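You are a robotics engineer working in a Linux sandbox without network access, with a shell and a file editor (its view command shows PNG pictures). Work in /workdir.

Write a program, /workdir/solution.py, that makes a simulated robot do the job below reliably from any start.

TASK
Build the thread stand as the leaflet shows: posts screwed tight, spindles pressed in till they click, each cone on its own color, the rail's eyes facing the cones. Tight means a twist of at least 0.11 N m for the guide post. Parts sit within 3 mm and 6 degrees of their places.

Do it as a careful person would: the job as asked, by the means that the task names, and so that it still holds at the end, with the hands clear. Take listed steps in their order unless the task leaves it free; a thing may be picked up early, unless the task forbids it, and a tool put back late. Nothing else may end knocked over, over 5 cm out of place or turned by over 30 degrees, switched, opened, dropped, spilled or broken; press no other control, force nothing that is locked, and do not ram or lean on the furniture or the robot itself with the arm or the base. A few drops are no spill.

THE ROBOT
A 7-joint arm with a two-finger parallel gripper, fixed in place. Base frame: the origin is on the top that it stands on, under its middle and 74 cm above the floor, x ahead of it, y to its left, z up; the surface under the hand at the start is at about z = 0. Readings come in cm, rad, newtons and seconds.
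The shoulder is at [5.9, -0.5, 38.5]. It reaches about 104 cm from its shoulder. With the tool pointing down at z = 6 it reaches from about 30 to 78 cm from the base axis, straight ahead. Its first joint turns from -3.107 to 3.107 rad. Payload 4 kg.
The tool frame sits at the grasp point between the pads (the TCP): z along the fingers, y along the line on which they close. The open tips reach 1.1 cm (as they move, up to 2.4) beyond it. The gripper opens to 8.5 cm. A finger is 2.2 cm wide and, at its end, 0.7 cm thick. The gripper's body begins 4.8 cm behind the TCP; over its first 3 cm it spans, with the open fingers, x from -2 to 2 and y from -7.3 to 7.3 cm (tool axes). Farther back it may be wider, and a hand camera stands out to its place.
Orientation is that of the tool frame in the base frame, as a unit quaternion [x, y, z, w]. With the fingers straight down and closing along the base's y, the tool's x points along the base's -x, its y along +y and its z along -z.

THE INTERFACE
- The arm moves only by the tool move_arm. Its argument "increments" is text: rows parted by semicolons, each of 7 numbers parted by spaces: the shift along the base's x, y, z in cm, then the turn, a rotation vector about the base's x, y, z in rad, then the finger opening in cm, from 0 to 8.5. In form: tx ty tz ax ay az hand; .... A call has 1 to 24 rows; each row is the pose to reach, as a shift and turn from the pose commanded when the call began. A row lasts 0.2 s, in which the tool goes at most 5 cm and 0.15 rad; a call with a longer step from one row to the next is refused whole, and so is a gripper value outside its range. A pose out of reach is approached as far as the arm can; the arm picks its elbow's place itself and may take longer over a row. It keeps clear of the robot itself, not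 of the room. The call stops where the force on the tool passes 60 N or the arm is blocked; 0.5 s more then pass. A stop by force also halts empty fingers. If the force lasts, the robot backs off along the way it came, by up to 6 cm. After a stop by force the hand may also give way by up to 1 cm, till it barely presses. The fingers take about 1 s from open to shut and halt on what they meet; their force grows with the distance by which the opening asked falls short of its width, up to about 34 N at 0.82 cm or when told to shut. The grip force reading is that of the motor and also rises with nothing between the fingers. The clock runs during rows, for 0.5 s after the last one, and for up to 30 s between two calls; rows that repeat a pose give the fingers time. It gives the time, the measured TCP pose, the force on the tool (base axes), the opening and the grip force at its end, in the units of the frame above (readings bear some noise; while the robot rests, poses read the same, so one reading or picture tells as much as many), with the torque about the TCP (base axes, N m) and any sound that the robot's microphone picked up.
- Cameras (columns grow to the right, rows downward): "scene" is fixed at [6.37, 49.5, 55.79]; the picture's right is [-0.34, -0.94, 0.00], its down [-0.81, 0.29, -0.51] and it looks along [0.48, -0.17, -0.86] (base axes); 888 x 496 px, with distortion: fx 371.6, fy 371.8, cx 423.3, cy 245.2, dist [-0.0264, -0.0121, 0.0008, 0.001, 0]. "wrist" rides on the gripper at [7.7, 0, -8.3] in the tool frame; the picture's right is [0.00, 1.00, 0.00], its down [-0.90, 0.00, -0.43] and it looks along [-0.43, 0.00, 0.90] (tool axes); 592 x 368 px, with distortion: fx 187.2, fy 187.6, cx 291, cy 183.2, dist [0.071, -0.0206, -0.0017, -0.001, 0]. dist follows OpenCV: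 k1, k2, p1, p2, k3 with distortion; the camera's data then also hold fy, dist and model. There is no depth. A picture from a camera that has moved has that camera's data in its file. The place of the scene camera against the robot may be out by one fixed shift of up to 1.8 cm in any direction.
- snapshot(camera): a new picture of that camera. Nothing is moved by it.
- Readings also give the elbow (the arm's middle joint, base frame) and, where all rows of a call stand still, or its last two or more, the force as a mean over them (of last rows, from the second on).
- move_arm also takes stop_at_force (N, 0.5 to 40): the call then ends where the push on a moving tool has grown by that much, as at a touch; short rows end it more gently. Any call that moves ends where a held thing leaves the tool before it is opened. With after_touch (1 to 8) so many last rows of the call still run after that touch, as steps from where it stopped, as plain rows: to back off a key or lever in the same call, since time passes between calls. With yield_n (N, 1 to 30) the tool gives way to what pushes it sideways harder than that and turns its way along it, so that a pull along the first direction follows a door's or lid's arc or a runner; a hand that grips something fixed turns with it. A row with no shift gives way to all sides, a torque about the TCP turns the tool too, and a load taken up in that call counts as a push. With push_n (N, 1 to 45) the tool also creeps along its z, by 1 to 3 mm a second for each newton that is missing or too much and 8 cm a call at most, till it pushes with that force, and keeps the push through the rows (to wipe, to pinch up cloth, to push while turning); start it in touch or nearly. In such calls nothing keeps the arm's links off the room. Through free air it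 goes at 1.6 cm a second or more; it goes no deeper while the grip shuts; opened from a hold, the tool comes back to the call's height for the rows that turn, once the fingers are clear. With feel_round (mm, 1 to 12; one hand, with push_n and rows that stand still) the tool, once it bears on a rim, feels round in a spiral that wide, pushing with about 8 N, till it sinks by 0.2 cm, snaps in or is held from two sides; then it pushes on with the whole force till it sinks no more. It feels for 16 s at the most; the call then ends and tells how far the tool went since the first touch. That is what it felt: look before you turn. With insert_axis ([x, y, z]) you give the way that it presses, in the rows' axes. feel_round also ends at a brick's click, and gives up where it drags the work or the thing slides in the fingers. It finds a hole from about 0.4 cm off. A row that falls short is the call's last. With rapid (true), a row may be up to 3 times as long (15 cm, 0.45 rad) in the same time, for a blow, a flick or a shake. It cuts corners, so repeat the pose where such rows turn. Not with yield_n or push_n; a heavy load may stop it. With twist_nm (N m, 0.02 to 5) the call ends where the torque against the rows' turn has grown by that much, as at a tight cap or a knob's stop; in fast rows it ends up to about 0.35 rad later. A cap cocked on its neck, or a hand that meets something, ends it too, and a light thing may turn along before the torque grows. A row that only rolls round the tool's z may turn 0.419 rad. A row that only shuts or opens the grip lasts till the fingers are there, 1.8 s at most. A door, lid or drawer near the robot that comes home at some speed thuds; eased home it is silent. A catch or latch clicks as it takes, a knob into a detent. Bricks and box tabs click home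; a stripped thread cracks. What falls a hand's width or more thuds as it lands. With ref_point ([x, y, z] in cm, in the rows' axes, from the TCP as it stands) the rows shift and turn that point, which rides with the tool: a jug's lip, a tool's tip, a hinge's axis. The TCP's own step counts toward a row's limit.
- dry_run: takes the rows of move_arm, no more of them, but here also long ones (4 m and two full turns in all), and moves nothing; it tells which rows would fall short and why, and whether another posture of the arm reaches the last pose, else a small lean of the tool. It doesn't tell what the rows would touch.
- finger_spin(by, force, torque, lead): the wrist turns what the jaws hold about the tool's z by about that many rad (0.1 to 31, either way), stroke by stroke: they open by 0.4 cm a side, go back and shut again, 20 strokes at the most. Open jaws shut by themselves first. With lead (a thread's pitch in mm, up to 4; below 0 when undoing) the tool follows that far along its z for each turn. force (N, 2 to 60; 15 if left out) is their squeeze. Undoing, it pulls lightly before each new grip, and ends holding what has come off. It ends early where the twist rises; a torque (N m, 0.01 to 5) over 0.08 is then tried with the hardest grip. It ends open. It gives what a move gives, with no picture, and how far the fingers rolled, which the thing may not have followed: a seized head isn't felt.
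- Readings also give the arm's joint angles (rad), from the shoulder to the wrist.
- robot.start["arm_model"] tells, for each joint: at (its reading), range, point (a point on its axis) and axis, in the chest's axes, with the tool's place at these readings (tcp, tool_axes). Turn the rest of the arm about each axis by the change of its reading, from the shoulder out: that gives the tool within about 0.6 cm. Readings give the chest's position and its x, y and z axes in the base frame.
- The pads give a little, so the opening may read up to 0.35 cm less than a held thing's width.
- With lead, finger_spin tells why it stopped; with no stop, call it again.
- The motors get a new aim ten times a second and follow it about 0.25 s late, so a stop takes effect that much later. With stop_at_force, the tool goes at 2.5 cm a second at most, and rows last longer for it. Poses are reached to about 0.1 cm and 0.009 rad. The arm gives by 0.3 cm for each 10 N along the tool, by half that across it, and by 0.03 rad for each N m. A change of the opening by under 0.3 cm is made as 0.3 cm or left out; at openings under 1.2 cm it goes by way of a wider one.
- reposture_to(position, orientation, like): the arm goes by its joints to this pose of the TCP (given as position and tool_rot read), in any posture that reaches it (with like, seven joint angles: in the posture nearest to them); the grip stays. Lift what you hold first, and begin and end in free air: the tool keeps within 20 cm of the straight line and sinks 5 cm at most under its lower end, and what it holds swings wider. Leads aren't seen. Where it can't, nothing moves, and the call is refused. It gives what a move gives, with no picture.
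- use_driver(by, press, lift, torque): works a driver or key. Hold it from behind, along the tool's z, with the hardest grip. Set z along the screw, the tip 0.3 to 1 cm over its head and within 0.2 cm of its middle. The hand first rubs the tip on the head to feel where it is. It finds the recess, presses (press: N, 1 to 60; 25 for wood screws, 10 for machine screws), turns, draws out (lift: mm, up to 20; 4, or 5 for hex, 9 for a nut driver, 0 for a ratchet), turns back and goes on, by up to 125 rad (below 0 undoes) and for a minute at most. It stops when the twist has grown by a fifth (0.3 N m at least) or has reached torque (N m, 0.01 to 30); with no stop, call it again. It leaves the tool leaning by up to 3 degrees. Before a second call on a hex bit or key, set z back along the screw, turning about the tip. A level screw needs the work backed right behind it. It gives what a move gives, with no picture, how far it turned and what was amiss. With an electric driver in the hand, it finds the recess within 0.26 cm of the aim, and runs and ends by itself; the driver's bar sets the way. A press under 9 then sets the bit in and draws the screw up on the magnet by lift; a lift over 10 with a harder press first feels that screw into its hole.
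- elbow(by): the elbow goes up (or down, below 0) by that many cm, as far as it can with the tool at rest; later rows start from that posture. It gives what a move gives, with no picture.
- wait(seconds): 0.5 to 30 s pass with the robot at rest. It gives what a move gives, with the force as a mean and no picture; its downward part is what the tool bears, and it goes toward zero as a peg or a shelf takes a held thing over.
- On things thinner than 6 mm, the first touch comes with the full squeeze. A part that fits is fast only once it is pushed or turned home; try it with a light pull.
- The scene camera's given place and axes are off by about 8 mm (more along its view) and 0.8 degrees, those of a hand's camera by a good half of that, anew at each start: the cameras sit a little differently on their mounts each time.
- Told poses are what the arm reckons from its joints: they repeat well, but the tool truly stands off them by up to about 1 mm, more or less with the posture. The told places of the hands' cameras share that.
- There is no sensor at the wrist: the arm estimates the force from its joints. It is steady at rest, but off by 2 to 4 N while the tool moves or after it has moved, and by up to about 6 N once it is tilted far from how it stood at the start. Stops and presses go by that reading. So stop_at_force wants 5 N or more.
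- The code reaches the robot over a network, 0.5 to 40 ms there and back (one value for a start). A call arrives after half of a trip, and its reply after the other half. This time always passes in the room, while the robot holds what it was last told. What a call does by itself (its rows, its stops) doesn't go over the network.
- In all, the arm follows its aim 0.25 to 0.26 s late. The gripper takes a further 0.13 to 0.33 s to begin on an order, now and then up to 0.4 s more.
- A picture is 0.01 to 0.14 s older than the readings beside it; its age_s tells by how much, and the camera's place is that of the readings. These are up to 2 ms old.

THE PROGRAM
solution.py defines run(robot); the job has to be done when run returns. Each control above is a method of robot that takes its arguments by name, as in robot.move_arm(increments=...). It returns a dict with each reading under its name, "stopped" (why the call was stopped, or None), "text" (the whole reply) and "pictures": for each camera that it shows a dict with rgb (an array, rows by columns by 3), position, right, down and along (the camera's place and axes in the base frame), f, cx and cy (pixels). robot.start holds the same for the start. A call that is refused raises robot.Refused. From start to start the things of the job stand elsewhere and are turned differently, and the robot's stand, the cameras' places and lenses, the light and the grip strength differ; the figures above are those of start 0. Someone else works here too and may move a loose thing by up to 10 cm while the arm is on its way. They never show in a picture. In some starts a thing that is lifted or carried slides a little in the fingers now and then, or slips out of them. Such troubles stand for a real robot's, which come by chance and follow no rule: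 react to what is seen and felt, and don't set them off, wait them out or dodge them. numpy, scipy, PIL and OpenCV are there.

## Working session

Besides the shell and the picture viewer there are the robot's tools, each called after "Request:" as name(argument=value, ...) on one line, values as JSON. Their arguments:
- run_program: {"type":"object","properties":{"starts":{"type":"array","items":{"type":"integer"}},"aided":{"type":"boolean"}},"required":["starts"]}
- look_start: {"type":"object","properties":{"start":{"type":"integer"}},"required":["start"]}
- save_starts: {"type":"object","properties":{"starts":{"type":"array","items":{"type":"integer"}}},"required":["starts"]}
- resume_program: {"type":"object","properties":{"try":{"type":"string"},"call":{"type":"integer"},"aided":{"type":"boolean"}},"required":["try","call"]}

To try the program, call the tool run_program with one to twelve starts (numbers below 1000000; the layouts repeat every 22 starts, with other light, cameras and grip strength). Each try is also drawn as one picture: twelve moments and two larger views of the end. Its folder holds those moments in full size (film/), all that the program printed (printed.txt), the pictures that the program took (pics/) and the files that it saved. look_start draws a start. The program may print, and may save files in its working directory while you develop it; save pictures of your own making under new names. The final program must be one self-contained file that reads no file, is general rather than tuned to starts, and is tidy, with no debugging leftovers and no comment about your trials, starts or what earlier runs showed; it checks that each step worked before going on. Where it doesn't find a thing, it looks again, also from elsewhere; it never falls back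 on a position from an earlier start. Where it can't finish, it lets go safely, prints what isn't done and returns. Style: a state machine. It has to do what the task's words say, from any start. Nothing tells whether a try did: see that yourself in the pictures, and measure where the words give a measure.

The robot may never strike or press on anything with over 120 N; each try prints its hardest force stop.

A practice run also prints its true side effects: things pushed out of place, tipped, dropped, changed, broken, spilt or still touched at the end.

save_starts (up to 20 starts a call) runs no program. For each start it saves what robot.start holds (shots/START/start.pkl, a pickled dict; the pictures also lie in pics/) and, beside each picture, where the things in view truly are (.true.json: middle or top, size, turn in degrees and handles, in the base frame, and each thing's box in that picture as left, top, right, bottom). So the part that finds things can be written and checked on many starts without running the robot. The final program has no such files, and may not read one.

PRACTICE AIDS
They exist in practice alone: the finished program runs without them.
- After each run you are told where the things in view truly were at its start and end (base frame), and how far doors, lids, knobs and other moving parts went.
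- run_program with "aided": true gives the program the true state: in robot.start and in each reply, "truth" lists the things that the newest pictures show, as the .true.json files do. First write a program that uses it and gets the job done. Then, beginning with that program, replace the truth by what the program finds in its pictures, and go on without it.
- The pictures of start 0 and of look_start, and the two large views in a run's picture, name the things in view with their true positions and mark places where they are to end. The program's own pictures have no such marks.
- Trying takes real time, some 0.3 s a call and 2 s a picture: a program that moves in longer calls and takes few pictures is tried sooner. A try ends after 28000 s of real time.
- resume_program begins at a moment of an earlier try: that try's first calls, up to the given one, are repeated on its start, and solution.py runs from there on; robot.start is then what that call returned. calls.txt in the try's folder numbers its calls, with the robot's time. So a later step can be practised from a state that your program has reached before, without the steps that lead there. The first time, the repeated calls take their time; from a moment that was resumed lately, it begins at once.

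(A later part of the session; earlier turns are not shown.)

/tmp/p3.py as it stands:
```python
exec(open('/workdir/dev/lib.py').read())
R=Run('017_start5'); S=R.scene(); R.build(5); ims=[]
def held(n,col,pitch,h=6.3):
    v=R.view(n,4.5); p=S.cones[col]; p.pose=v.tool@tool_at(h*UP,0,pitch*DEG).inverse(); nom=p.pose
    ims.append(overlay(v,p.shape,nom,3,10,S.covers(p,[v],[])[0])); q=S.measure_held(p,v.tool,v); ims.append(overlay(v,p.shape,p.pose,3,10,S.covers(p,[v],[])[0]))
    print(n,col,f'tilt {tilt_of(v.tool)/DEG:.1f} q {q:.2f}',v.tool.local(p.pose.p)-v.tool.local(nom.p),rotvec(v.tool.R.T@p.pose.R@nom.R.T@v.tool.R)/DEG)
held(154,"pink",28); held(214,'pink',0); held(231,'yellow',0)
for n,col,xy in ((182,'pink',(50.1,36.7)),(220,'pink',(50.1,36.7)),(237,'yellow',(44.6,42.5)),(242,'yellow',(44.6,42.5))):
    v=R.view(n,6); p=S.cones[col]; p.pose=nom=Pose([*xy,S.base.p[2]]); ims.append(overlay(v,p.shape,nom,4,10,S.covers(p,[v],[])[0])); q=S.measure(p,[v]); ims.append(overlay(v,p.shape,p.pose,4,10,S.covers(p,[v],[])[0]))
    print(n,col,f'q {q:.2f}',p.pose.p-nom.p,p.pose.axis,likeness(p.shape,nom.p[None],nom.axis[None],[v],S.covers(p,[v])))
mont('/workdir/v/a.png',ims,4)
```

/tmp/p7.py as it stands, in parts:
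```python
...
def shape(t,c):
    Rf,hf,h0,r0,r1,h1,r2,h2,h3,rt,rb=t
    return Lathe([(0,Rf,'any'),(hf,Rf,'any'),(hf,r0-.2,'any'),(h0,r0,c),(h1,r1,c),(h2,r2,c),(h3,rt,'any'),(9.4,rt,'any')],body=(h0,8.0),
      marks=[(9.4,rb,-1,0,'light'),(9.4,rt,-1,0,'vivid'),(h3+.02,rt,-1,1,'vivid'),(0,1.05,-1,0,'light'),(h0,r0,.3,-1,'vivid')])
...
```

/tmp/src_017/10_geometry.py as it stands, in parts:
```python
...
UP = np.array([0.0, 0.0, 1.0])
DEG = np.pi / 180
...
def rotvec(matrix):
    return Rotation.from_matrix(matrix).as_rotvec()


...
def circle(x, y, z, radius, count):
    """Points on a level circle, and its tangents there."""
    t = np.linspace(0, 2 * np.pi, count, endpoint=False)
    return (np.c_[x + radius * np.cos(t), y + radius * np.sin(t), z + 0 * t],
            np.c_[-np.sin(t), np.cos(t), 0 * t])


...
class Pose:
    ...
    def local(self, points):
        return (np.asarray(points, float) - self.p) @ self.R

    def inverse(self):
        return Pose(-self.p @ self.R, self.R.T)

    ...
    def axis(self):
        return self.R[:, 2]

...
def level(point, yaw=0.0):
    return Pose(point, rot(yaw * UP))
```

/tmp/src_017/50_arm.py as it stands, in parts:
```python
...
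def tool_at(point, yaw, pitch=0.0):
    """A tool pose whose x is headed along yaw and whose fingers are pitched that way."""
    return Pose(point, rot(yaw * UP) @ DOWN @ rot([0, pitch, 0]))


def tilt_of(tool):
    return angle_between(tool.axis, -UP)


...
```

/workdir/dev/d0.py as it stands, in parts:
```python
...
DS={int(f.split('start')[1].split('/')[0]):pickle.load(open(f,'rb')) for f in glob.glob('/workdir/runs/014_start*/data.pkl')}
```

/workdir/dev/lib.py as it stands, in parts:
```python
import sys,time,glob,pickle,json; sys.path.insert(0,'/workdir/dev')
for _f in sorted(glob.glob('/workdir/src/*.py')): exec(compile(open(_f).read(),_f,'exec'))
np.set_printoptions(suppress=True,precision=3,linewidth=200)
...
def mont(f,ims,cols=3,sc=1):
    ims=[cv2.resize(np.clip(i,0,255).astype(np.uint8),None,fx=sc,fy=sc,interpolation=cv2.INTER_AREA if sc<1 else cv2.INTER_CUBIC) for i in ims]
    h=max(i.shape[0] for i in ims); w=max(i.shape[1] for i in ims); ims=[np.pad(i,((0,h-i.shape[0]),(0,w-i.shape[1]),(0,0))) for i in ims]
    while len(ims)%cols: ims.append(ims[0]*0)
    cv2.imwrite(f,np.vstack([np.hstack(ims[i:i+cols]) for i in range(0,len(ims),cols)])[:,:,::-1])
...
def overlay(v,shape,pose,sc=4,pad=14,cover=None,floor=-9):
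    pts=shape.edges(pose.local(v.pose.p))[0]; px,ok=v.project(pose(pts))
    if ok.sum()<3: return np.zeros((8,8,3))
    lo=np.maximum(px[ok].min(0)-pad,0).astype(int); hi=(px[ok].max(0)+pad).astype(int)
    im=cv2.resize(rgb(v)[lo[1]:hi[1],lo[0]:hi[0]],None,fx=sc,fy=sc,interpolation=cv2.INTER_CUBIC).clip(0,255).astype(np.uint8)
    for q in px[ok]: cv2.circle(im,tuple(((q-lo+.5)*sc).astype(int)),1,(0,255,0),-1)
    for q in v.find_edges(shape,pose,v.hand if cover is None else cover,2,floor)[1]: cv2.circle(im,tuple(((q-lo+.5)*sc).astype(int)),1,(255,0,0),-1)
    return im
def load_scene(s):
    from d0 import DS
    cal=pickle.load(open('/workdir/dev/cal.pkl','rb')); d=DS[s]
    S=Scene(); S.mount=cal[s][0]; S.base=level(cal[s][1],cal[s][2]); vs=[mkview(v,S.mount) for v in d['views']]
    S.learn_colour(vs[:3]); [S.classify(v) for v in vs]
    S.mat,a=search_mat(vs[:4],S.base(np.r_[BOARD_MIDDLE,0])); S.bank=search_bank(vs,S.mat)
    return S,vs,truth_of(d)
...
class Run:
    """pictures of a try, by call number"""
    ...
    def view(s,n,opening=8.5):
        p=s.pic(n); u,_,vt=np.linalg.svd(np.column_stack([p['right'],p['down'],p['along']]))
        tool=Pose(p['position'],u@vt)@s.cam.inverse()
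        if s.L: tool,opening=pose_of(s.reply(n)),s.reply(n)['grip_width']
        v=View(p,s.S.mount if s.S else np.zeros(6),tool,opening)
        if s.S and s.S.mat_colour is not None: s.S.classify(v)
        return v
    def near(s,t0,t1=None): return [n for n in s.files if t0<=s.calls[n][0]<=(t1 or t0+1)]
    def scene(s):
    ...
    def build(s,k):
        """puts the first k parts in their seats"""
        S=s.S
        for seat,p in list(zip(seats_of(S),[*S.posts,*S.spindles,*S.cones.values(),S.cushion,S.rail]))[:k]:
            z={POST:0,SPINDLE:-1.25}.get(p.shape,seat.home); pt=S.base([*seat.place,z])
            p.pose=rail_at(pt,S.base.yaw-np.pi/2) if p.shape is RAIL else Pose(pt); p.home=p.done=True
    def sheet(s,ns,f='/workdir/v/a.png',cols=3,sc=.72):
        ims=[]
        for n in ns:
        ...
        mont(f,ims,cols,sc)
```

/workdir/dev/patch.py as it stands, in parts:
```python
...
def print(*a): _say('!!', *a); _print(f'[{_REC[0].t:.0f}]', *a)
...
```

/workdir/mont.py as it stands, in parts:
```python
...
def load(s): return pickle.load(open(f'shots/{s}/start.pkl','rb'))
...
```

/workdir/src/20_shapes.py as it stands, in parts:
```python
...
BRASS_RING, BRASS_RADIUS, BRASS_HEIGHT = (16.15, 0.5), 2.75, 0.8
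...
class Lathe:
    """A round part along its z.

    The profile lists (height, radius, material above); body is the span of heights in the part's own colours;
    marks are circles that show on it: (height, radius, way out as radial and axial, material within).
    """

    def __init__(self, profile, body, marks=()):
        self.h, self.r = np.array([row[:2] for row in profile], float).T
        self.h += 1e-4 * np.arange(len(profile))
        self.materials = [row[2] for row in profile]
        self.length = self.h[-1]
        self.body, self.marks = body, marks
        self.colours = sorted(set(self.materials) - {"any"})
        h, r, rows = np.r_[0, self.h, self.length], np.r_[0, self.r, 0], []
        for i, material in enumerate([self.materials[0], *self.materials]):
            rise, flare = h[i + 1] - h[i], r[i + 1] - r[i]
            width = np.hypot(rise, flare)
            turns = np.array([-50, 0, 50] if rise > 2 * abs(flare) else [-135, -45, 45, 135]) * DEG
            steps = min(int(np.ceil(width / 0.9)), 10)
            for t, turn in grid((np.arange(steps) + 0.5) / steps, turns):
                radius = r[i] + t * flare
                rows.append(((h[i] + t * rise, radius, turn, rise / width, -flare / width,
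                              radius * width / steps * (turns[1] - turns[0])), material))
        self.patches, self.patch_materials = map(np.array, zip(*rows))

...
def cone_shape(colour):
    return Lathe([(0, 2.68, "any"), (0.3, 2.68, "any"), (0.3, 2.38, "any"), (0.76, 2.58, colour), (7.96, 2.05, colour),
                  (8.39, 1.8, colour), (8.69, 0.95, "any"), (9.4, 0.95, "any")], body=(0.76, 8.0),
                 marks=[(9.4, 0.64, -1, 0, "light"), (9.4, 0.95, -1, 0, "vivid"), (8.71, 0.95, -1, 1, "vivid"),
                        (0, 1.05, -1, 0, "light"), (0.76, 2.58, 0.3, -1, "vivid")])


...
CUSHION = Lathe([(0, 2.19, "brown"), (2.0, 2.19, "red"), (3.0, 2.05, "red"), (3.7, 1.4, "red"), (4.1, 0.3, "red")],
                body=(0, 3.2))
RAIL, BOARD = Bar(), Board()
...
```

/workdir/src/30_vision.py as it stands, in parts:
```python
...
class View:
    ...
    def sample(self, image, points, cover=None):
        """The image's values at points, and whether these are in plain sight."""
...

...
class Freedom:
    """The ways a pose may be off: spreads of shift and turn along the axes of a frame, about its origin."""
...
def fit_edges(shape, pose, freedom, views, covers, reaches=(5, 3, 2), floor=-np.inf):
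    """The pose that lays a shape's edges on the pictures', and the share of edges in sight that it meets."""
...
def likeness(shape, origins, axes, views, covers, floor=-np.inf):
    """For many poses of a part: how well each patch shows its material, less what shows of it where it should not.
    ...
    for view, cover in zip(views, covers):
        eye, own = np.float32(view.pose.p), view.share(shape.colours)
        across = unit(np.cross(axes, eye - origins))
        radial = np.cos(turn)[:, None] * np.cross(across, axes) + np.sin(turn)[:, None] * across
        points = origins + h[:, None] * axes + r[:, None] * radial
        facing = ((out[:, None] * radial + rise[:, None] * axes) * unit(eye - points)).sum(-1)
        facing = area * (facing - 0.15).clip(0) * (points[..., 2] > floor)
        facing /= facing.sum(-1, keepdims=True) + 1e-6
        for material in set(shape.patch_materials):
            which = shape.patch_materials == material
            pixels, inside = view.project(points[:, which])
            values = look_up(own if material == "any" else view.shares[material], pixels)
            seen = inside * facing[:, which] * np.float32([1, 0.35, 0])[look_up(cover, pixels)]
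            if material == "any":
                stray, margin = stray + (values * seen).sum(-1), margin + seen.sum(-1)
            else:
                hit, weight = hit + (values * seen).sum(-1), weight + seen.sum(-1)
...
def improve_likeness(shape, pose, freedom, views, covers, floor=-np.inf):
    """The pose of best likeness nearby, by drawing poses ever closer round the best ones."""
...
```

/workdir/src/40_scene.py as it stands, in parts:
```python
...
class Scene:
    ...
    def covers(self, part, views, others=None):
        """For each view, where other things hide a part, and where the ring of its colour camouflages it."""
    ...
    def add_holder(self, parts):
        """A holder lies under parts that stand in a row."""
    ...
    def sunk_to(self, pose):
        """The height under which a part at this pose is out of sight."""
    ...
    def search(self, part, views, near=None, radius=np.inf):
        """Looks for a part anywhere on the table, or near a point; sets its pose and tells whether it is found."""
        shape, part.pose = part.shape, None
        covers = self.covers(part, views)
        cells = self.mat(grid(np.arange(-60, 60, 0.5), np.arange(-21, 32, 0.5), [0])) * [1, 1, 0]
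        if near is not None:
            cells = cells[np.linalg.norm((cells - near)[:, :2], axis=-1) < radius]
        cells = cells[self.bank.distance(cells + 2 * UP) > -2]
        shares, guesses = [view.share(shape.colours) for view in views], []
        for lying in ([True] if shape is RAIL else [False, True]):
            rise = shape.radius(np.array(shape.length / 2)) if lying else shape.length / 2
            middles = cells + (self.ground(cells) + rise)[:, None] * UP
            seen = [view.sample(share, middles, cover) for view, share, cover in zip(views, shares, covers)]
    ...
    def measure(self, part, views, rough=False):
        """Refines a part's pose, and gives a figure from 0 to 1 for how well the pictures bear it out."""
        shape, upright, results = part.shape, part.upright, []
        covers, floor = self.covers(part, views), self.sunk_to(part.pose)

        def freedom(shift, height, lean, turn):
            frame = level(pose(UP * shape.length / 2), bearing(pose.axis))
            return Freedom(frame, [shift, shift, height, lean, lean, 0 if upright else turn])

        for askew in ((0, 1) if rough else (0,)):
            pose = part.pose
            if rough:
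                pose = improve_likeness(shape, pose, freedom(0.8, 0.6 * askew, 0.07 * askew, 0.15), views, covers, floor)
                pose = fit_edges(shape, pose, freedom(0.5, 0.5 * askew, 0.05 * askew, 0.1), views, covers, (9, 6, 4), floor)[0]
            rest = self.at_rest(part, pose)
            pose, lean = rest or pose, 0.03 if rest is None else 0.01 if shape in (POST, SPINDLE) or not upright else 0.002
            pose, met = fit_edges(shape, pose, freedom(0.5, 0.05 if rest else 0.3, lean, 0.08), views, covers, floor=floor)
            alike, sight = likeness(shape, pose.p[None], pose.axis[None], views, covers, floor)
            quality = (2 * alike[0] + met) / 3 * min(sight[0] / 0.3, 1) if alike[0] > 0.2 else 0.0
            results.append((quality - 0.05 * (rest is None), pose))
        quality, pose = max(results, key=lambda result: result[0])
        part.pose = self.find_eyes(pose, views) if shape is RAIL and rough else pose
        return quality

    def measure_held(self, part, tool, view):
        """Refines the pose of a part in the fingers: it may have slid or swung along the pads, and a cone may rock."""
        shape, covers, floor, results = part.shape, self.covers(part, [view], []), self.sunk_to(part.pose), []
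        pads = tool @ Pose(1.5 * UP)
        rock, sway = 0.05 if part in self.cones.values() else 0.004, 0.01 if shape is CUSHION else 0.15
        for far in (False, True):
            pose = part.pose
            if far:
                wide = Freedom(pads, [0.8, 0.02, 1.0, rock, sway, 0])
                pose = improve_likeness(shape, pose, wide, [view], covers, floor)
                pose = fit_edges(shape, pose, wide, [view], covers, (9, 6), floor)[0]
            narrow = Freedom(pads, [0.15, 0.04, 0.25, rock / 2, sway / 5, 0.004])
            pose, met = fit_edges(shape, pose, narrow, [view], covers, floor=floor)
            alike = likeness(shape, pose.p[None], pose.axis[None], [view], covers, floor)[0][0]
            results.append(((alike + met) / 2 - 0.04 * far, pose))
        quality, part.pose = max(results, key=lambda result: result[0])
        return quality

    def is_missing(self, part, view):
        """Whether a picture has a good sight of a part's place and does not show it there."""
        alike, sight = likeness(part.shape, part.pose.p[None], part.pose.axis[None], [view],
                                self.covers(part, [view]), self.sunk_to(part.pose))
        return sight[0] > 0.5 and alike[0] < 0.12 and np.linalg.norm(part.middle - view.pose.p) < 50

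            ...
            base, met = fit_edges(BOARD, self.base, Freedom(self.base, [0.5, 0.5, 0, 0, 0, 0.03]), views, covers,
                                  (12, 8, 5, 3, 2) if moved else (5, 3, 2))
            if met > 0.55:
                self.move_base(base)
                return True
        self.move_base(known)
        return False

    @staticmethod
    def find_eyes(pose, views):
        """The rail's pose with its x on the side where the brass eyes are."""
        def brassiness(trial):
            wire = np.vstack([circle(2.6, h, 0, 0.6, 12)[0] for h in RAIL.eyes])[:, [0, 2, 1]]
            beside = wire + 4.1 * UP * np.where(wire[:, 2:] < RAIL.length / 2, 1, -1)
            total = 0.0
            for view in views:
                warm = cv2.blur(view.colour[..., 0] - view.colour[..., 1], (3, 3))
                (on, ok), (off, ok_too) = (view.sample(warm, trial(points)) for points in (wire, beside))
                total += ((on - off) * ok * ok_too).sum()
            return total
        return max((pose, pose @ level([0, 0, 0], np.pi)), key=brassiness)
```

```bash
cd /workdir; cat runs/017_start2/printed.txt | head -30; sed -n 135,170p runs/017_start2/calls.txt | cut -c1-170; cat > /tmp/e2.py <<'E'
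exec(open('/workdir/dev/lib.py').read())
R=Run('017_start2'); ns=[n for n in R.files if 125<=n<=165]; print(ns); R.sheet(ns,cols=3)
E
python3 /tmp/e2.py
```

```text
guide@224 guide@371 spind@396 spind@422 spind@449 [456] grip: the hand met something on its way to the pink cone
pink@491 [507] the yellow cone has slid in the fingers, or the base has moved
[519] the yellow cone is not plainly in its seat
[546] the yellow cone is not where it was
[549] inspect: there is no place to look from
[552] inspect: there is no place to look from
[556] the yellow cone is not where it was
[559] inspect: there is no place to look from
[562] inspect: there is no place to look from
[567] the yellow cone is not where it was
[570] inspect: there is no place to look from
[572] inspect: there is no place to look from
[577] the yellow cone is not where it was
[580] inspect: there is no place to look from
[583] inspect: there is no place to look from
[587] the yellow cone is not where it was
[590] inspect: there is no place to look from
[593] inspect: there is no place to look from
[598] the yellow cone is not where it was
[602] inspect: there is no place to look from
[605] inspect: there is no place to look from
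[610] the yellow cone is not where it was
[613] inspect: there is no place to look from
[615] inspect: there is no place to look from
[620] the yellow cone is not where it was
[624] inspect: there is no place to look from
[626] inspect: there is no place to look from
[631] the yellow cone is not where it was
[634] inspect: there is no place to look from
[637] inspect: there is no place to look from
135 443.8 s move_arm
136 444.7 s move_arm
137 445.6 s move_arm
138 447.0 s move_arm
139 448.7 s move_arm
140 448.7 s snapshot
141 450.6 s move_arm
142 450.6 s dry_run
143 452.7 s move_arm
144 452.8 s snapshot
145 454.2 s move_arm
146 456.0 s move_arm
147 457.3 s move_arm
148 458.1 s move_arm
149 458.1 s dry_run
150 459.4 s move_arm
151 459.4 s dry_run
152 460.9 s move_arm
153 460.9 s snapshot
154 461.0 s dry_run
155 461.1 s dry_run
156 462.9 s move_arm
157 462.9 s snapshot
158 466.1 s move_arm
159 466.1 s dry_run
160 468.4 s move_arm
161 468.4 s snapshot
162 469.9 s move_arm
163 472.6 s move_arm
164 474.6 s move_arm
165 475.5 s move_arm
166 475.6 s dry_run
167 480.7 s move_arm
168 480.7 s snapshot
169 481.7 s move_arm
170 482.6 s move_arm
[131, 140, 144, 153, 157, 161]
```

View /workdir/v/a.png

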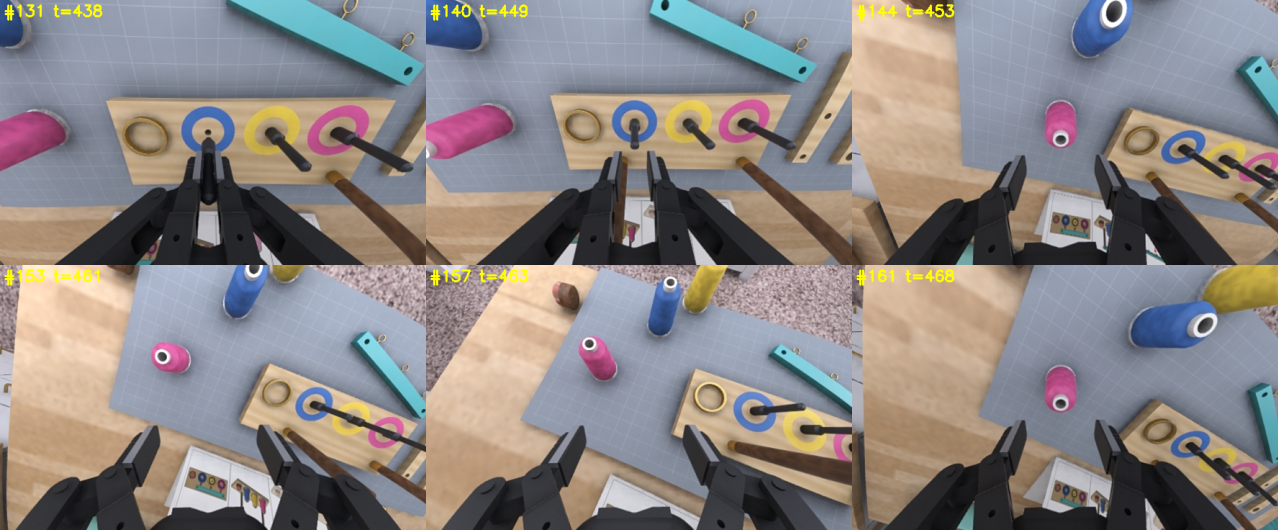

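```bash
cd /workdir; cat > /tmp/e3.py <<'E'
exec(open('/workdir/dev/lib.py').read())
R=Run('017_start2'); S=R.scene(); R.build(5); p=S.cones['pink']; print(p.pose.p,S.cushion.middle,S.mat.local(S.cushion.middle))
for n,w in ((131,1),(140,2.2),(144,6.2),(153,8.5),(157,8.5),(161,6.2)):
    v=R.view(n,w); k=p.pose; S.search(p,[v],k.p,12); print(n,p.pose and p.pose.p,'tool',v.tool.p); p.pose=k
E
OMP_NUM_THREADS=1 python3 /tmp/e3.py; grep -n "cushion" -A6 shots/2/pics/*scene*.true.json | head -30; ls shots/2/pics
```

```text
[30.726 56.88   1.295] [23.89  78.909  2.195] [47.53  -8.11   0.895]
131 [30.802 56.819  1.302] tool [46.431 41.086 11.531]
140 [30.793 56.819  1.261] tool [46.406 41.169 14.966]
144 [30.746 56.938  1.292] tool [30.658 56.724 16.518]
153 [25.389 60.466  1.288] tool [28.358 51.377 20.438]
157 [25.44  60.382  1.289] tool [26.238 46.459 16.8  ]
161 [25.381 60.482  1.285] tool [25.351 60.154 16.638]
1:{"time_s": 0.0, "things": [{"name": "thread stand base", "centre": [48.3, 36.3, 3.2], "size": [33.0, 13.0, 3.8], "yaw": 134.0, "tilt": 0, "foot_top_z": [1.3, 5.1], "box": [250, 217, 437, 362]}, {"name": "quilting cone", "centre": [30.8, 57.1, 6.0], "size": [5.4, 5.1, 9.4], "yaw": 16.0, "tilt": 0, "foot_top_z": [1.3, 10.7], "box": [451, 352, 485, 389]}, {"name": "quilting cone", "centre": [49.6, 66.6, 6.0], "size": [5.4, 5.1, 9.4], "yaw": -63.0, "tilt": 0, "foot_top_z": [1.3, 10.7], "box": [349, 446, 388, 487]}, {"name": "quilting cone", "centre": [40.2, 64.9, 6.0], "size": [5.4, 5.1, 9.4], "yaw": 132.0, "tilt": 0, "foot_top_z": [1.3, 10.7], "box": [409, 419, 443, 456]}, {"name": "thread guide rail", "centre": [64.2, 39.9, 2.0], "size": [23.2, 4.5, 1.3], "yaw": 115.0, "tilt": 0, "foot_top_z": [1.3, 2.6], "box": [227, 272, 306, 379]}, {"name": "round pincushion",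 "centre": [24.1, 79.1, 2.2], "size": [4.4, 4.4, 4.1], "yaw": -130.0, "tilt": 90, "foot_top_z": [-0.1, 4.5], "box": [536, 484, 571, 524]}, {"name": "cone spindle", "centre": [73.3, 25.8, 5.6], "size": [1.6, 1.6, 8.3], "yaw": -46.0, "tilt": 0, "foot_top_z": [1.4, 9.7], "box": [183, 249, 210, 271]}, {"name": "cone spindle", "centre": [68.0, 20.6, 5.6], "size": [1.6, 1.6, 8.3], "yaw": -46.0, "tilt": 0, "foot_top_z": [1.4, 9.7], "box": [213, 218, 237, 240]}, {"name": "cone spindle", "centre": [62.6, 15.3, 5.6], "size": [1.6, 1.6, 8.3], "yaw": -46.0, "tilt": 0, "foot_top_z": [1.4, 9.7], "box": [241, 188, 261, 212]}, {"name": "guide post", "centre": [75.3, 15.2, 9.3], "size": [1.8, 1.8, 16.0], "yaw": -46.0, "tilt": 0, "foot_top_z": [1.3, 17.3], "box": [148, 178, 200, 227]}, {"name": "guide post", "centre": [68.9, 8.9, 9.3], "size": [1.8, 1.8, 16.0], "yaw": -46.0, "tilt": 0, "foot_top_z": [1.3, 17.3], "box": [186, 143, 231, 195]}, {"name": "thread stand leaflet", "centre": [26.3, 19.5, 13.3], "size": [42.0, 19.3, 26.5], "yaw": 133.0, "tilt": 0, "foot_top_z": [0.0, 26.5], "box": [328, 35, 577, 276]}, {"name": "thread stand project board", "centre": [51.5, 39.5, 1.4], "size": [88.0, 38.0, 2.7], "yaw": 134.0, "tilt": 0, "foot_top_z": [0.0, 2.7], "box": [97, 144, 592, 544]}]}
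000_scene.json
000_scene.png
000_scene.true.json
000_wrist.json
000_wrist.png
000_wrist.true.json
```

```bash
cd /workdir; python3 - <<'E'
def sub(f,old,new):
    s=open(f).read(); assert s.count(old)==1,(f,old[:50],s.count(old)); open(f,'w').write(s.replace(old,new))
def cut(f,a,b,new):
    s=open(f).read(); i=s.index(a); j=s.index(b,i) if b else len(s); open(f,'w').write(s[:i]+new+s[j:])
f='src/20_shapes.py'
sub(f,'(0.3, 2.68, "any"), (0.3, 2.38, "any")','(0.3, 2.68, "shaded"), (0.3, 2.38, "shaded")')
sub(f,'set(self.materials) - {"any"})','set(self.materials) - {"any", "shaded"})')
sub(f,'''    The profile lists (height, radius, material above); body is the span of heights in the part's own colours;
    marks are circles that show on it: (height, radius, way out as radial and axial, material within).
''','''    The profile lists (height, radius, material above), where "any" is any colour but the part's own and a "shaded"
    stretch is seldom seen; body is the span of heights in the part's own colours; marks are circles that show on it:
    (height, radius, way out as radial and axial, material within).
''')
f='src/30_vision.py'
sub(f,'for material in set(shape.patch_materials):','for material in set(shape.patch_materials) - {"shaded"}:')
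f='src/40_scene.py'
cut(f,'    @staticmethod\n    def find_eyes',None,'''    @staticmethod
    def find_eyes(pose, views):
        """The rail's pose with its x on the side where thin rings stand out from what lies within and round them."""
        rings = np.array([np.vstack([circle(2.6, h, 0, r, 12)[0] for h in RAIL.eyes]) for r in (0.15, 0.6, 1.05)])

        def contrast(trial, view, shift):
            (within, wire, without), seen = view.sample(view.colour, trial(rings[..., [0, 2, 1]] + shift * UP))
            return (np.sqrt(((wire - within) * (wire - without) @ [1, 1, 0.25]).clip(0)) * seen.all(0)).sum()

        return max((pose, pose @ level([0, 0, 0], np.pi)),
                   key=lambda trial: sum(max(contrast(trial, view, shift) for shift in (-0.3, 0, 0.3)) for view in views))
''')
sub(f,'if shape is RAIL and rough else pose','if shape is RAIL and (rough or part.home) else pose')
sub(f,'np.arange(-60, 60, 0.5)','np.arange(-55, 55, 0.5)')
sub(f,'''            quality = (2 * alike[0] + met) / 3 * min(sight[0] / 0.3, 1) if alike[0] > 0.2 else 0.0
''','''            quality = (2 * alike[0] + met) / 3 * min(sight[0] / 0.3, 1) if alike[0] > 0.2 else 0.0
            self.last = alike[0], met, sight[0]
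''')
E
cat > /tmp/e4.py <<'E'
exec(open('/workdir/dev/lib.py').read())
from d0 import DS
for s in sorted(DS)[int(sys.argv[1])::2]:
    S,vs,T=load_scene(s); w=pickle.load(open(f'/workdir/dev/world{s}.pkl','rb'))
    for p,q in zip(S.parts,w['parts']): p.pose=Pose(*q)
    S.add_holder(S.posts); S.add_holder(S.spindles); out=[]
    for p in S.parts:
        q=S.measure(p,vs[:5]); out.append('%s %.2f/%.2f'%(p.name[:3],*S.last[:2]))
    print(s,' '.join(out), S.find_eyes(S.rail.pose,vs[:3]) is S.rail.pose,flush=True)
E
export OMP_NUM_THREADS=1; python3 /tmp/e4.py 0 & python3 /tmp/e4.py 1; wait; python3 /tmp/p3.py; python3 /tmp/p4.py | grep -v held
```

```text
1 pin 0.93/0.77 yel 0.93/0.90 blu 0.92/0.89 rai 0.97/0.81 gui 0.79/0.92 gui 0.77/0.99 spi 0.63/0.96 spi 0.60/0.98 spi 0.60/1.00 pin 0.80/0.86 True
0 pin 0.93/0.82 yel 0.90/0.88 blu 0.88/0.83 rai 0.97/0.85 gui 0.79/0.92 gui 0.79/0.87 spi 0.66/1.00 spi 0.57/1.00 spi 0.56/1.00 pin 0.81/0.74 True
2 pin 0.93/0.85 yel 0.92/0.92 blu 0.91/0.89 rai 0.97/0.94 gui 0.76/0.93 gui 0.75/0.95 spi 0.72/1.00 spi 0.67/0.96 spi 0.63/1.00 pin 0.53/0.89 True
8 pin 0.91/0.88 yel 0.89/0.83 blu 0.89/0.87 rai 0.97/0.82 gui 0.78/0.97 gui 0.77/0.99 spi 0.71/1.00 spi 0.63/1.00 spi 0.57/1.00 pin 0.81/0.81 True
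12 pin 0.93/0.89 yel 0.86/0.88 blu 0.90/0.82 rai 0.97/0.78 gui 0.76/0.95 gui 0.76/0.95 spi 0.53/1.00 spi 0.57/1.00 spi 0.54/1.00 pin 0.80/0.71 True
15 pin 0.93/0.90 yel 0.88/0.89 blu 0.94/0.91 rai 0.97/0.91 gui 0.80/0.97 gui 0.80/0.97 spi 0.74/1.00 spi 0.69/1.00 spi 0.64/1.00 pin 0.85/0.68 True
17 pin 0.91/0.90 yel 0.90/0.96 blu 0.92/0.91 rai 0.97/0.91 gui 0.80/0.81 gui 0.78/0.96 spi 0.64/1.00 spi 0.68/1.00 spi 0.61/1.00 pin 0.60/0.86 True
18 pin 0.94/0.82 yel 0.85/0.85 blu 0.90/0.84 rai 0.94/0.82 gui 0.78/0.95 gui 0.75/0.88 spi 0.61/1.00 spi 0.59/1.00 spi 0.57/1.00 pin 0.83/0.71 True
23 pin 0.92/0.71 yel 0.90/0.93 blu 0.91/0.90 rai 0.97/0.80 gui 0.81/0.91 gui 0.76/0.96 spi 0.70/1.00 spi 0.63/1.00 spi 0.60/1.00 pin 0.76/0.86 True
26 pin 0.89/0.88 yel 0.88/0.89 blu 0.90/0.86 rai 0.97/0.76 gui 0.76/1.00 gui 0.74/0.91 spi 0.54/0.99 spi 0.58/1.00 spi 0.52/1.00 pin 0.79/0.61 True
31 pin 0.87/0.85 yel 0.91/0.91 blu 0.90/0.84 rai 0.97/0.86 gui 0.78/0.96 gui 0.73/0.94 spi 0.59/1.00 spi 0.61/1.00 spi 0.60/1.00 pin 0.86/0.70 True
33 pin 0.93/0.91 yel 0.86/0.91 blu 0.89/0.76 rai 0.97/0.79 gui 0.77/0.99 gui 0.79/0.85 spi 0.72/1.00 spi 0.60/1.00 spi 0.64/1.00 pin 0.81/0.81 True
154 pink tilt 28.1 q 0.74 [-0.234  0.044 -0.037] [ 0.446 -0.526 -0.028]
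214 pink tilt 0.4 q 0.60 [-0.85  -0.305  0.516] [4.306 3.805 0.097]
231 yellow tilt 0.4 q 0.83 [-0.134  0.014 -0.029] [ 0.295  0.062 -0.   ]
182 pink q 0.63 [0.133 0.109 0.007] [ 0. -0.  1.] (array([0.608]), array([0.246]))
220 pink q 0.72 [0.144 0.014 0.007] [0. 0. 1.] (array([0.6]), array([0.404]))
237 yellow q 0.68 [0.079 0.017 0.01 ] [ 0. -0.  1.] (array([0.632]), array([0.349]))
242 yellow q 0.67 [0.101 0.02  0.01 ] [0. 0. 1.] (array([0.701]), array([0.249]))
017_start1 404 q 0.78 [ 0.036 -0.018 -0.164  0.036  0.051 -0.045] [-0.003 -1.     0.002]
017_start1 404 q 0.78 [-0.878 -0.02  -0.246 -0.876  0.065  0.036] [-0.004 -1.    -0.001]
017_start1 409 q 0.80 [-0.078 -0.057  0.264 -0.077  0.009  0.181] [-0.003 -1.    -0.001]
017_start1 409 q 0.84 [-0.41  -0.006  0.991 -0.365 -0.029 -0.358] [ 0.001 -1.     0.   ]
017_start1 413 q 0.85 [-0.045 -0.12  -0.009 -0.044 -0.006 -0.192] [-0.005 -1.    -0.011]
017_start1 413 q 0.85 [-0.045 -0.12  -0.009 -0.044 -0.006 -0.191] [-0.005 -1.    -0.011]
017_start1 417 q 0.82 [ 0.066 -0.004 -0.196  0.067  0.047 -0.021] [-0.003 -1.    -0.002]
017_start1 417 q 0.82 [ 0.115  0.001 -0.238  0.117  0.052  0.021] [-0.003 -1.    -0.009]
017_start8 406 q 0.78 [ 0.004 -0.071 -0.006  0.004 -0.047 -0.067] [-0.001 -1.     0.001]
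017_start8 406 q 0.78 [ 0.003 -0.072 -0.005  0.004 -0.047 -0.059] [-0.001 -1.     0.002]
017_start8 411 q 0.85 [ 0.048  0.024 -0.177  0.048 -0.001 -0.147] [ 0.001 -1.    -0.014]
017_start8 411 q 0.85 [ 0.082  0.04  -0.253  0.082  0.044 -0.294] [-0.    -1.    -0.014]
017_start8 415 q 0.84 [-0.168  0.067 -0.253 -0.166 -0.05   0.045] [ 0.006 -1.    -0.   ]
017_start8 415 q 0.84 [-0.172  0.13  -0.427 -0.162 -0.098  0.173] [ 0.012 -1.     0.013]
```

```bash
cd /workdir; cat > /tmp/e5.py <<'E'
exec(open('/workdir/dev/lib.py').read())
R=Run('017_start5'); S=R.scene(); R.build(5); ims=[]
v=R.view(214,4.5); p=S.cones['pink']; nom=v.tool@tool_at(6.3*UP,0,0).inverse(); sh=p.shape; cv=S.covers(p,[v],[]); pads=v.tool@Pose(1.5*UP)
def rep(tag,pose,met):
    print(tag,'met %.2f alike %.2f'%(met,likeness(sh,pose.p[None],pose.axis[None],[v],cv)[0][0]),v.tool.local(pose.p)-v.tool.local(nom.p),rotvec(v.tool.R.T@pose.R@nom.R.T@v.tool.R)/DEG); ims.append(overlay(v,sh,pose,3,14,cv[0]))
wide=Freedom(pads,[0.8,0.02,1.0,.05,.15,0]); nar=Freedom(pads,[0.15,0.04,0.25,.025,.03,0.004])
a=improve_likeness(sh,nom,wide,[v],cv); rep('like',a,0)
for st,nm in ((nom,'nom'),(a,'like')):
  for re in ((9,6),(16,12,9,6),(24,16,12,9,6)):
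    b=fit_edges(sh,st,wide,[v],cv,re)[0]; rep(nm+str(re),*fit_edges(sh,b,nar,[v],cv))
mont('/workdir/v/a.png',ims,4)
E
OMP_NUM_THREADS=1 python3 /tmp/e5.py
```

```text
like met 0.00 alike 0.82 [-0.619 -0.175 -0.312] [2.073 4.99  0.   ]
nom(9, 6) met 0.88 alike 0.79 [-0.847 -0.322  0.06 ] [ 5.075 -3.939  0.006]
nom(16, 12, 9, 6) met 0.88 alike 0.80 [-0.846 -0.326  0.057] [ 5.1   -3.958 -0.003]
nom(24, 16, 12, 9, 6) met 0.88 alike 0.80 [-0.846 -0.326  0.057] [ 5.1   -3.954 -0.003]
like(9, 6) met 0.47 alike 0.81 [-0.85  -0.305  0.516] [4.306 3.805 0.097]
like(16, 12, 9, 6) met 0.90 alike 0.80 [-0.844 -0.315  0.057] [ 5.016 -3.96   0.299]
like(24, 16, 12, 9, 6) met 0.90 alike 0.80 [-0.844 -0.316  0.058] [ 5.023 -3.957  0.3  ]
```

View /workdir/v/a.png

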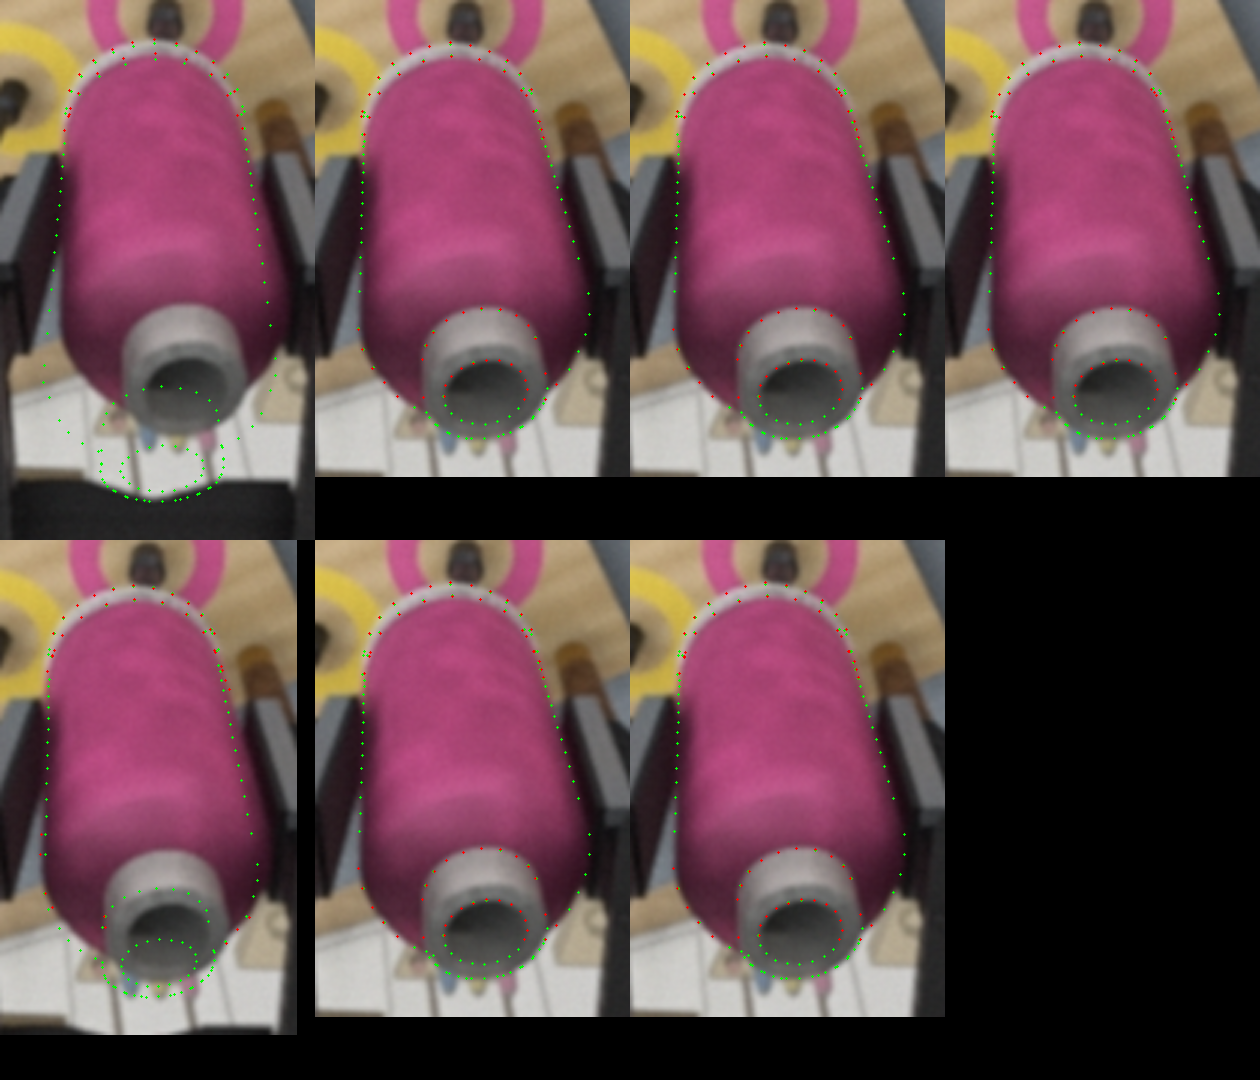

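```bash
cd /workdir; cat > dev/ed.py <<'E'
def sub(f,old,new):
    s=open(f).read(); assert s.count(old)==1,(f,old[:50],s.count(old)); open(f,'w').write(s.replace(old,new))
def cut(f,a,b,new):
    s=open(f).read(); i=s.index(a); j=s.index(b,i) if b else len(s); open(f,'w').write(s[:i]+new+s[j:])
G,SH,V,SC,A,P,J=['/workdir/src/'+n+'.py' for n in ('10_geometry','20_shapes','30_vision','40_scene','50_arm','60_plan','70_job')]
E
python3 - <<'E'
exec(open('/workdir/dev/ed.py').read())
sub(SC,'''if alike[0] > 0.2 else 0.0
            self.last = alike[0], met, sight[0]
''','''if alike[0] > 0.2 and met > 0.35 else 0.0
''')
cut(SC,'    def measure_held','    def is_missing','''    def measure_held(self, part, tool, view):
        """Refines the pose of a part in the fingers: it may have slid or swung along the pads, and a cone may rock."""
        shape, covers, floor, results = part.shape, self.covers(part, [view], []), self.sunk_to(part.pose), []
        rock, sway = 0.05 if part in self.cones.values() else 0.004, 0.01 if shape is CUSHION else 0.15
        wide = Freedom(tool @ Pose(1.5 * UP), [0.8, 0.02, 1.0, rock, sway, 0])
        narrow = Freedom(wide.frame, [0.15, 0.04, 0.25, rock / 2, sway / 5, 0.004])
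        afar = [fit_edges(shape, pose, wide, [view], covers, (16, 10, 6), floor)[0]
                for pose in (part.pose, improve_likeness(shape, part.pose, wide, [view], covers, floor))]
        for start in [part.pose, *afar]:
            pose, met = fit_edges(shape, start, narrow, [view], covers, floor=floor)
            alike = likeness(shape, pose.p[None], pose.axis[None], [view], covers, floor)[0][0]
            results.append(((alike + met) / 2 - 0.04 * (start is not part.pose), pose))
        quality, part.pose = max(results, key=lambda result: result[0])
        return quality

''')
E
cat > /tmp/e6.py <<'E'
exec(open('/workdir/dev/lib.py').read())
ims=[]
for run,ns in (('017_start1',[300,303,339,363,368]),('017_start8',None)):
    R=Run(run); S=R.scene(); R.build(8); p=S.cushion
    if ns is None: ns=R.near(755,770); print(ns)
    for n in ns:
        v=R.view(n,4.3); p.pose=nom=v.tool@tool_at(3.25*UP,0,0).inverse()
        ims.append(overlay(v,p.shape,nom,4,25)); q=S.measure_held(p,v.tool,v); ims.append(overlay(v,p.shape,p.pose,4,25))
        print(n,f'tilt {tilt_of(v.tool)/DEG:.1f} q {q:.2f}',v.tool.local(p.pose.p)-v.tool.local(nom.p),rotvec(v.tool.R.T@p.pose.R@nom.R.T@v.tool.R)/DEG, S.base.local(p.pose.p)-[*BRASS_RING,0])
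mont('/workdir/v/a.png',ims,4,.75)
E
OMP_NUM_THREADS=1 python3 /tmp/e6.py; cat runs/017_start1/printed.txt
```

```text
300 tilt 20.0 q 0.75 [-0.397 -0.045 -0.067] [-0.004 -0.01   0.   ] [-0.68  -0.208  2.654]
303 tilt 14.8 q 0.71 [ 0.036 -0.054 -0.417] [ 0.003 -0.002 -0.   ] [-0.638  0.03   2.811]
339 tilt 4.9 q 0.66 [-0.963 -0.058  0.374] [ 0.013 -0.366  0.015] [15.44   6.281 -1.856]
363 tilt 0.3 q 0.31 [ 0.195 -0.053 -0.177] [0.001 0.004 0.   ] [-0.019 -0.034  2.787]
368 tilt 0.2 q 0.41 [ 0.347 -0.027  3.216] [ 0.006 -0.061 -0.007] [ 0.036 -0.064  0.416]
[365, 372]
365 tilt 10.3 q 0.68 [-0.677 -0.098  7.081] [ 0.338 -0.552  0.007] [  5.555 -15.758  -2.81 ]
372 tilt 10.3 q 0.50 [ 0.312  0.055 -0.771] [ 0.296 -0.116  0.003] [-0.919 -0.228  3.382]
guide@213 guide@361 spind@388 spind@414 spind@441 [516] the pink cone has slid in the fingers, or the base has moved
[562] the pink cone has slid in the fingers, or the base has moved
pink@616 yello@650 blue@681 [700] the pincushion has slid in the fingers, or the base has moved
[702] the pincushion has slid in the fingers, or the base has moved
[702] carry: there is no free way for the hand
[737] the pincushion is hard to make out in the fingers
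pincu@742 [779] the rail is not plainly in its seat
[812] the rail is not plainly in its seat
[824] make_plan: there is no way to grip the rail
[832] make_plan: there is no way to grip the rail
[846] make_plan: there is no way to grip the rail
[859] make_plan: there is no way to grip the rail
[868] make_plan: there is no way to grip the rail
[881] make_plan: there is no way to grip the rail
[883] inspect: there is no place to look from
[884] make_plan: there is no way to grip the rail
[886] inspect: there is no place to look from
[888] make_plan: there is no way to grip the rail
[890] inspect: there is no place to look from
[892] make_plan: there is no way to grip the rail
[894] inspect: there is no place to look from
[895] make_plan: there is no way to grip the rail
[897] inspect: there is no place to look from
[899] make_plan: there is no way to grip the rail
[901] inspect: there is no place to look from
[902] Not done: the rail on the posts' pins
real 3950s cpu 72s calls 521 robot 902 {'snapshot': 117, 'dry_run': 174, 'move_arm': 2544, 'finger_spin': 939, 'elbow': 54}
```

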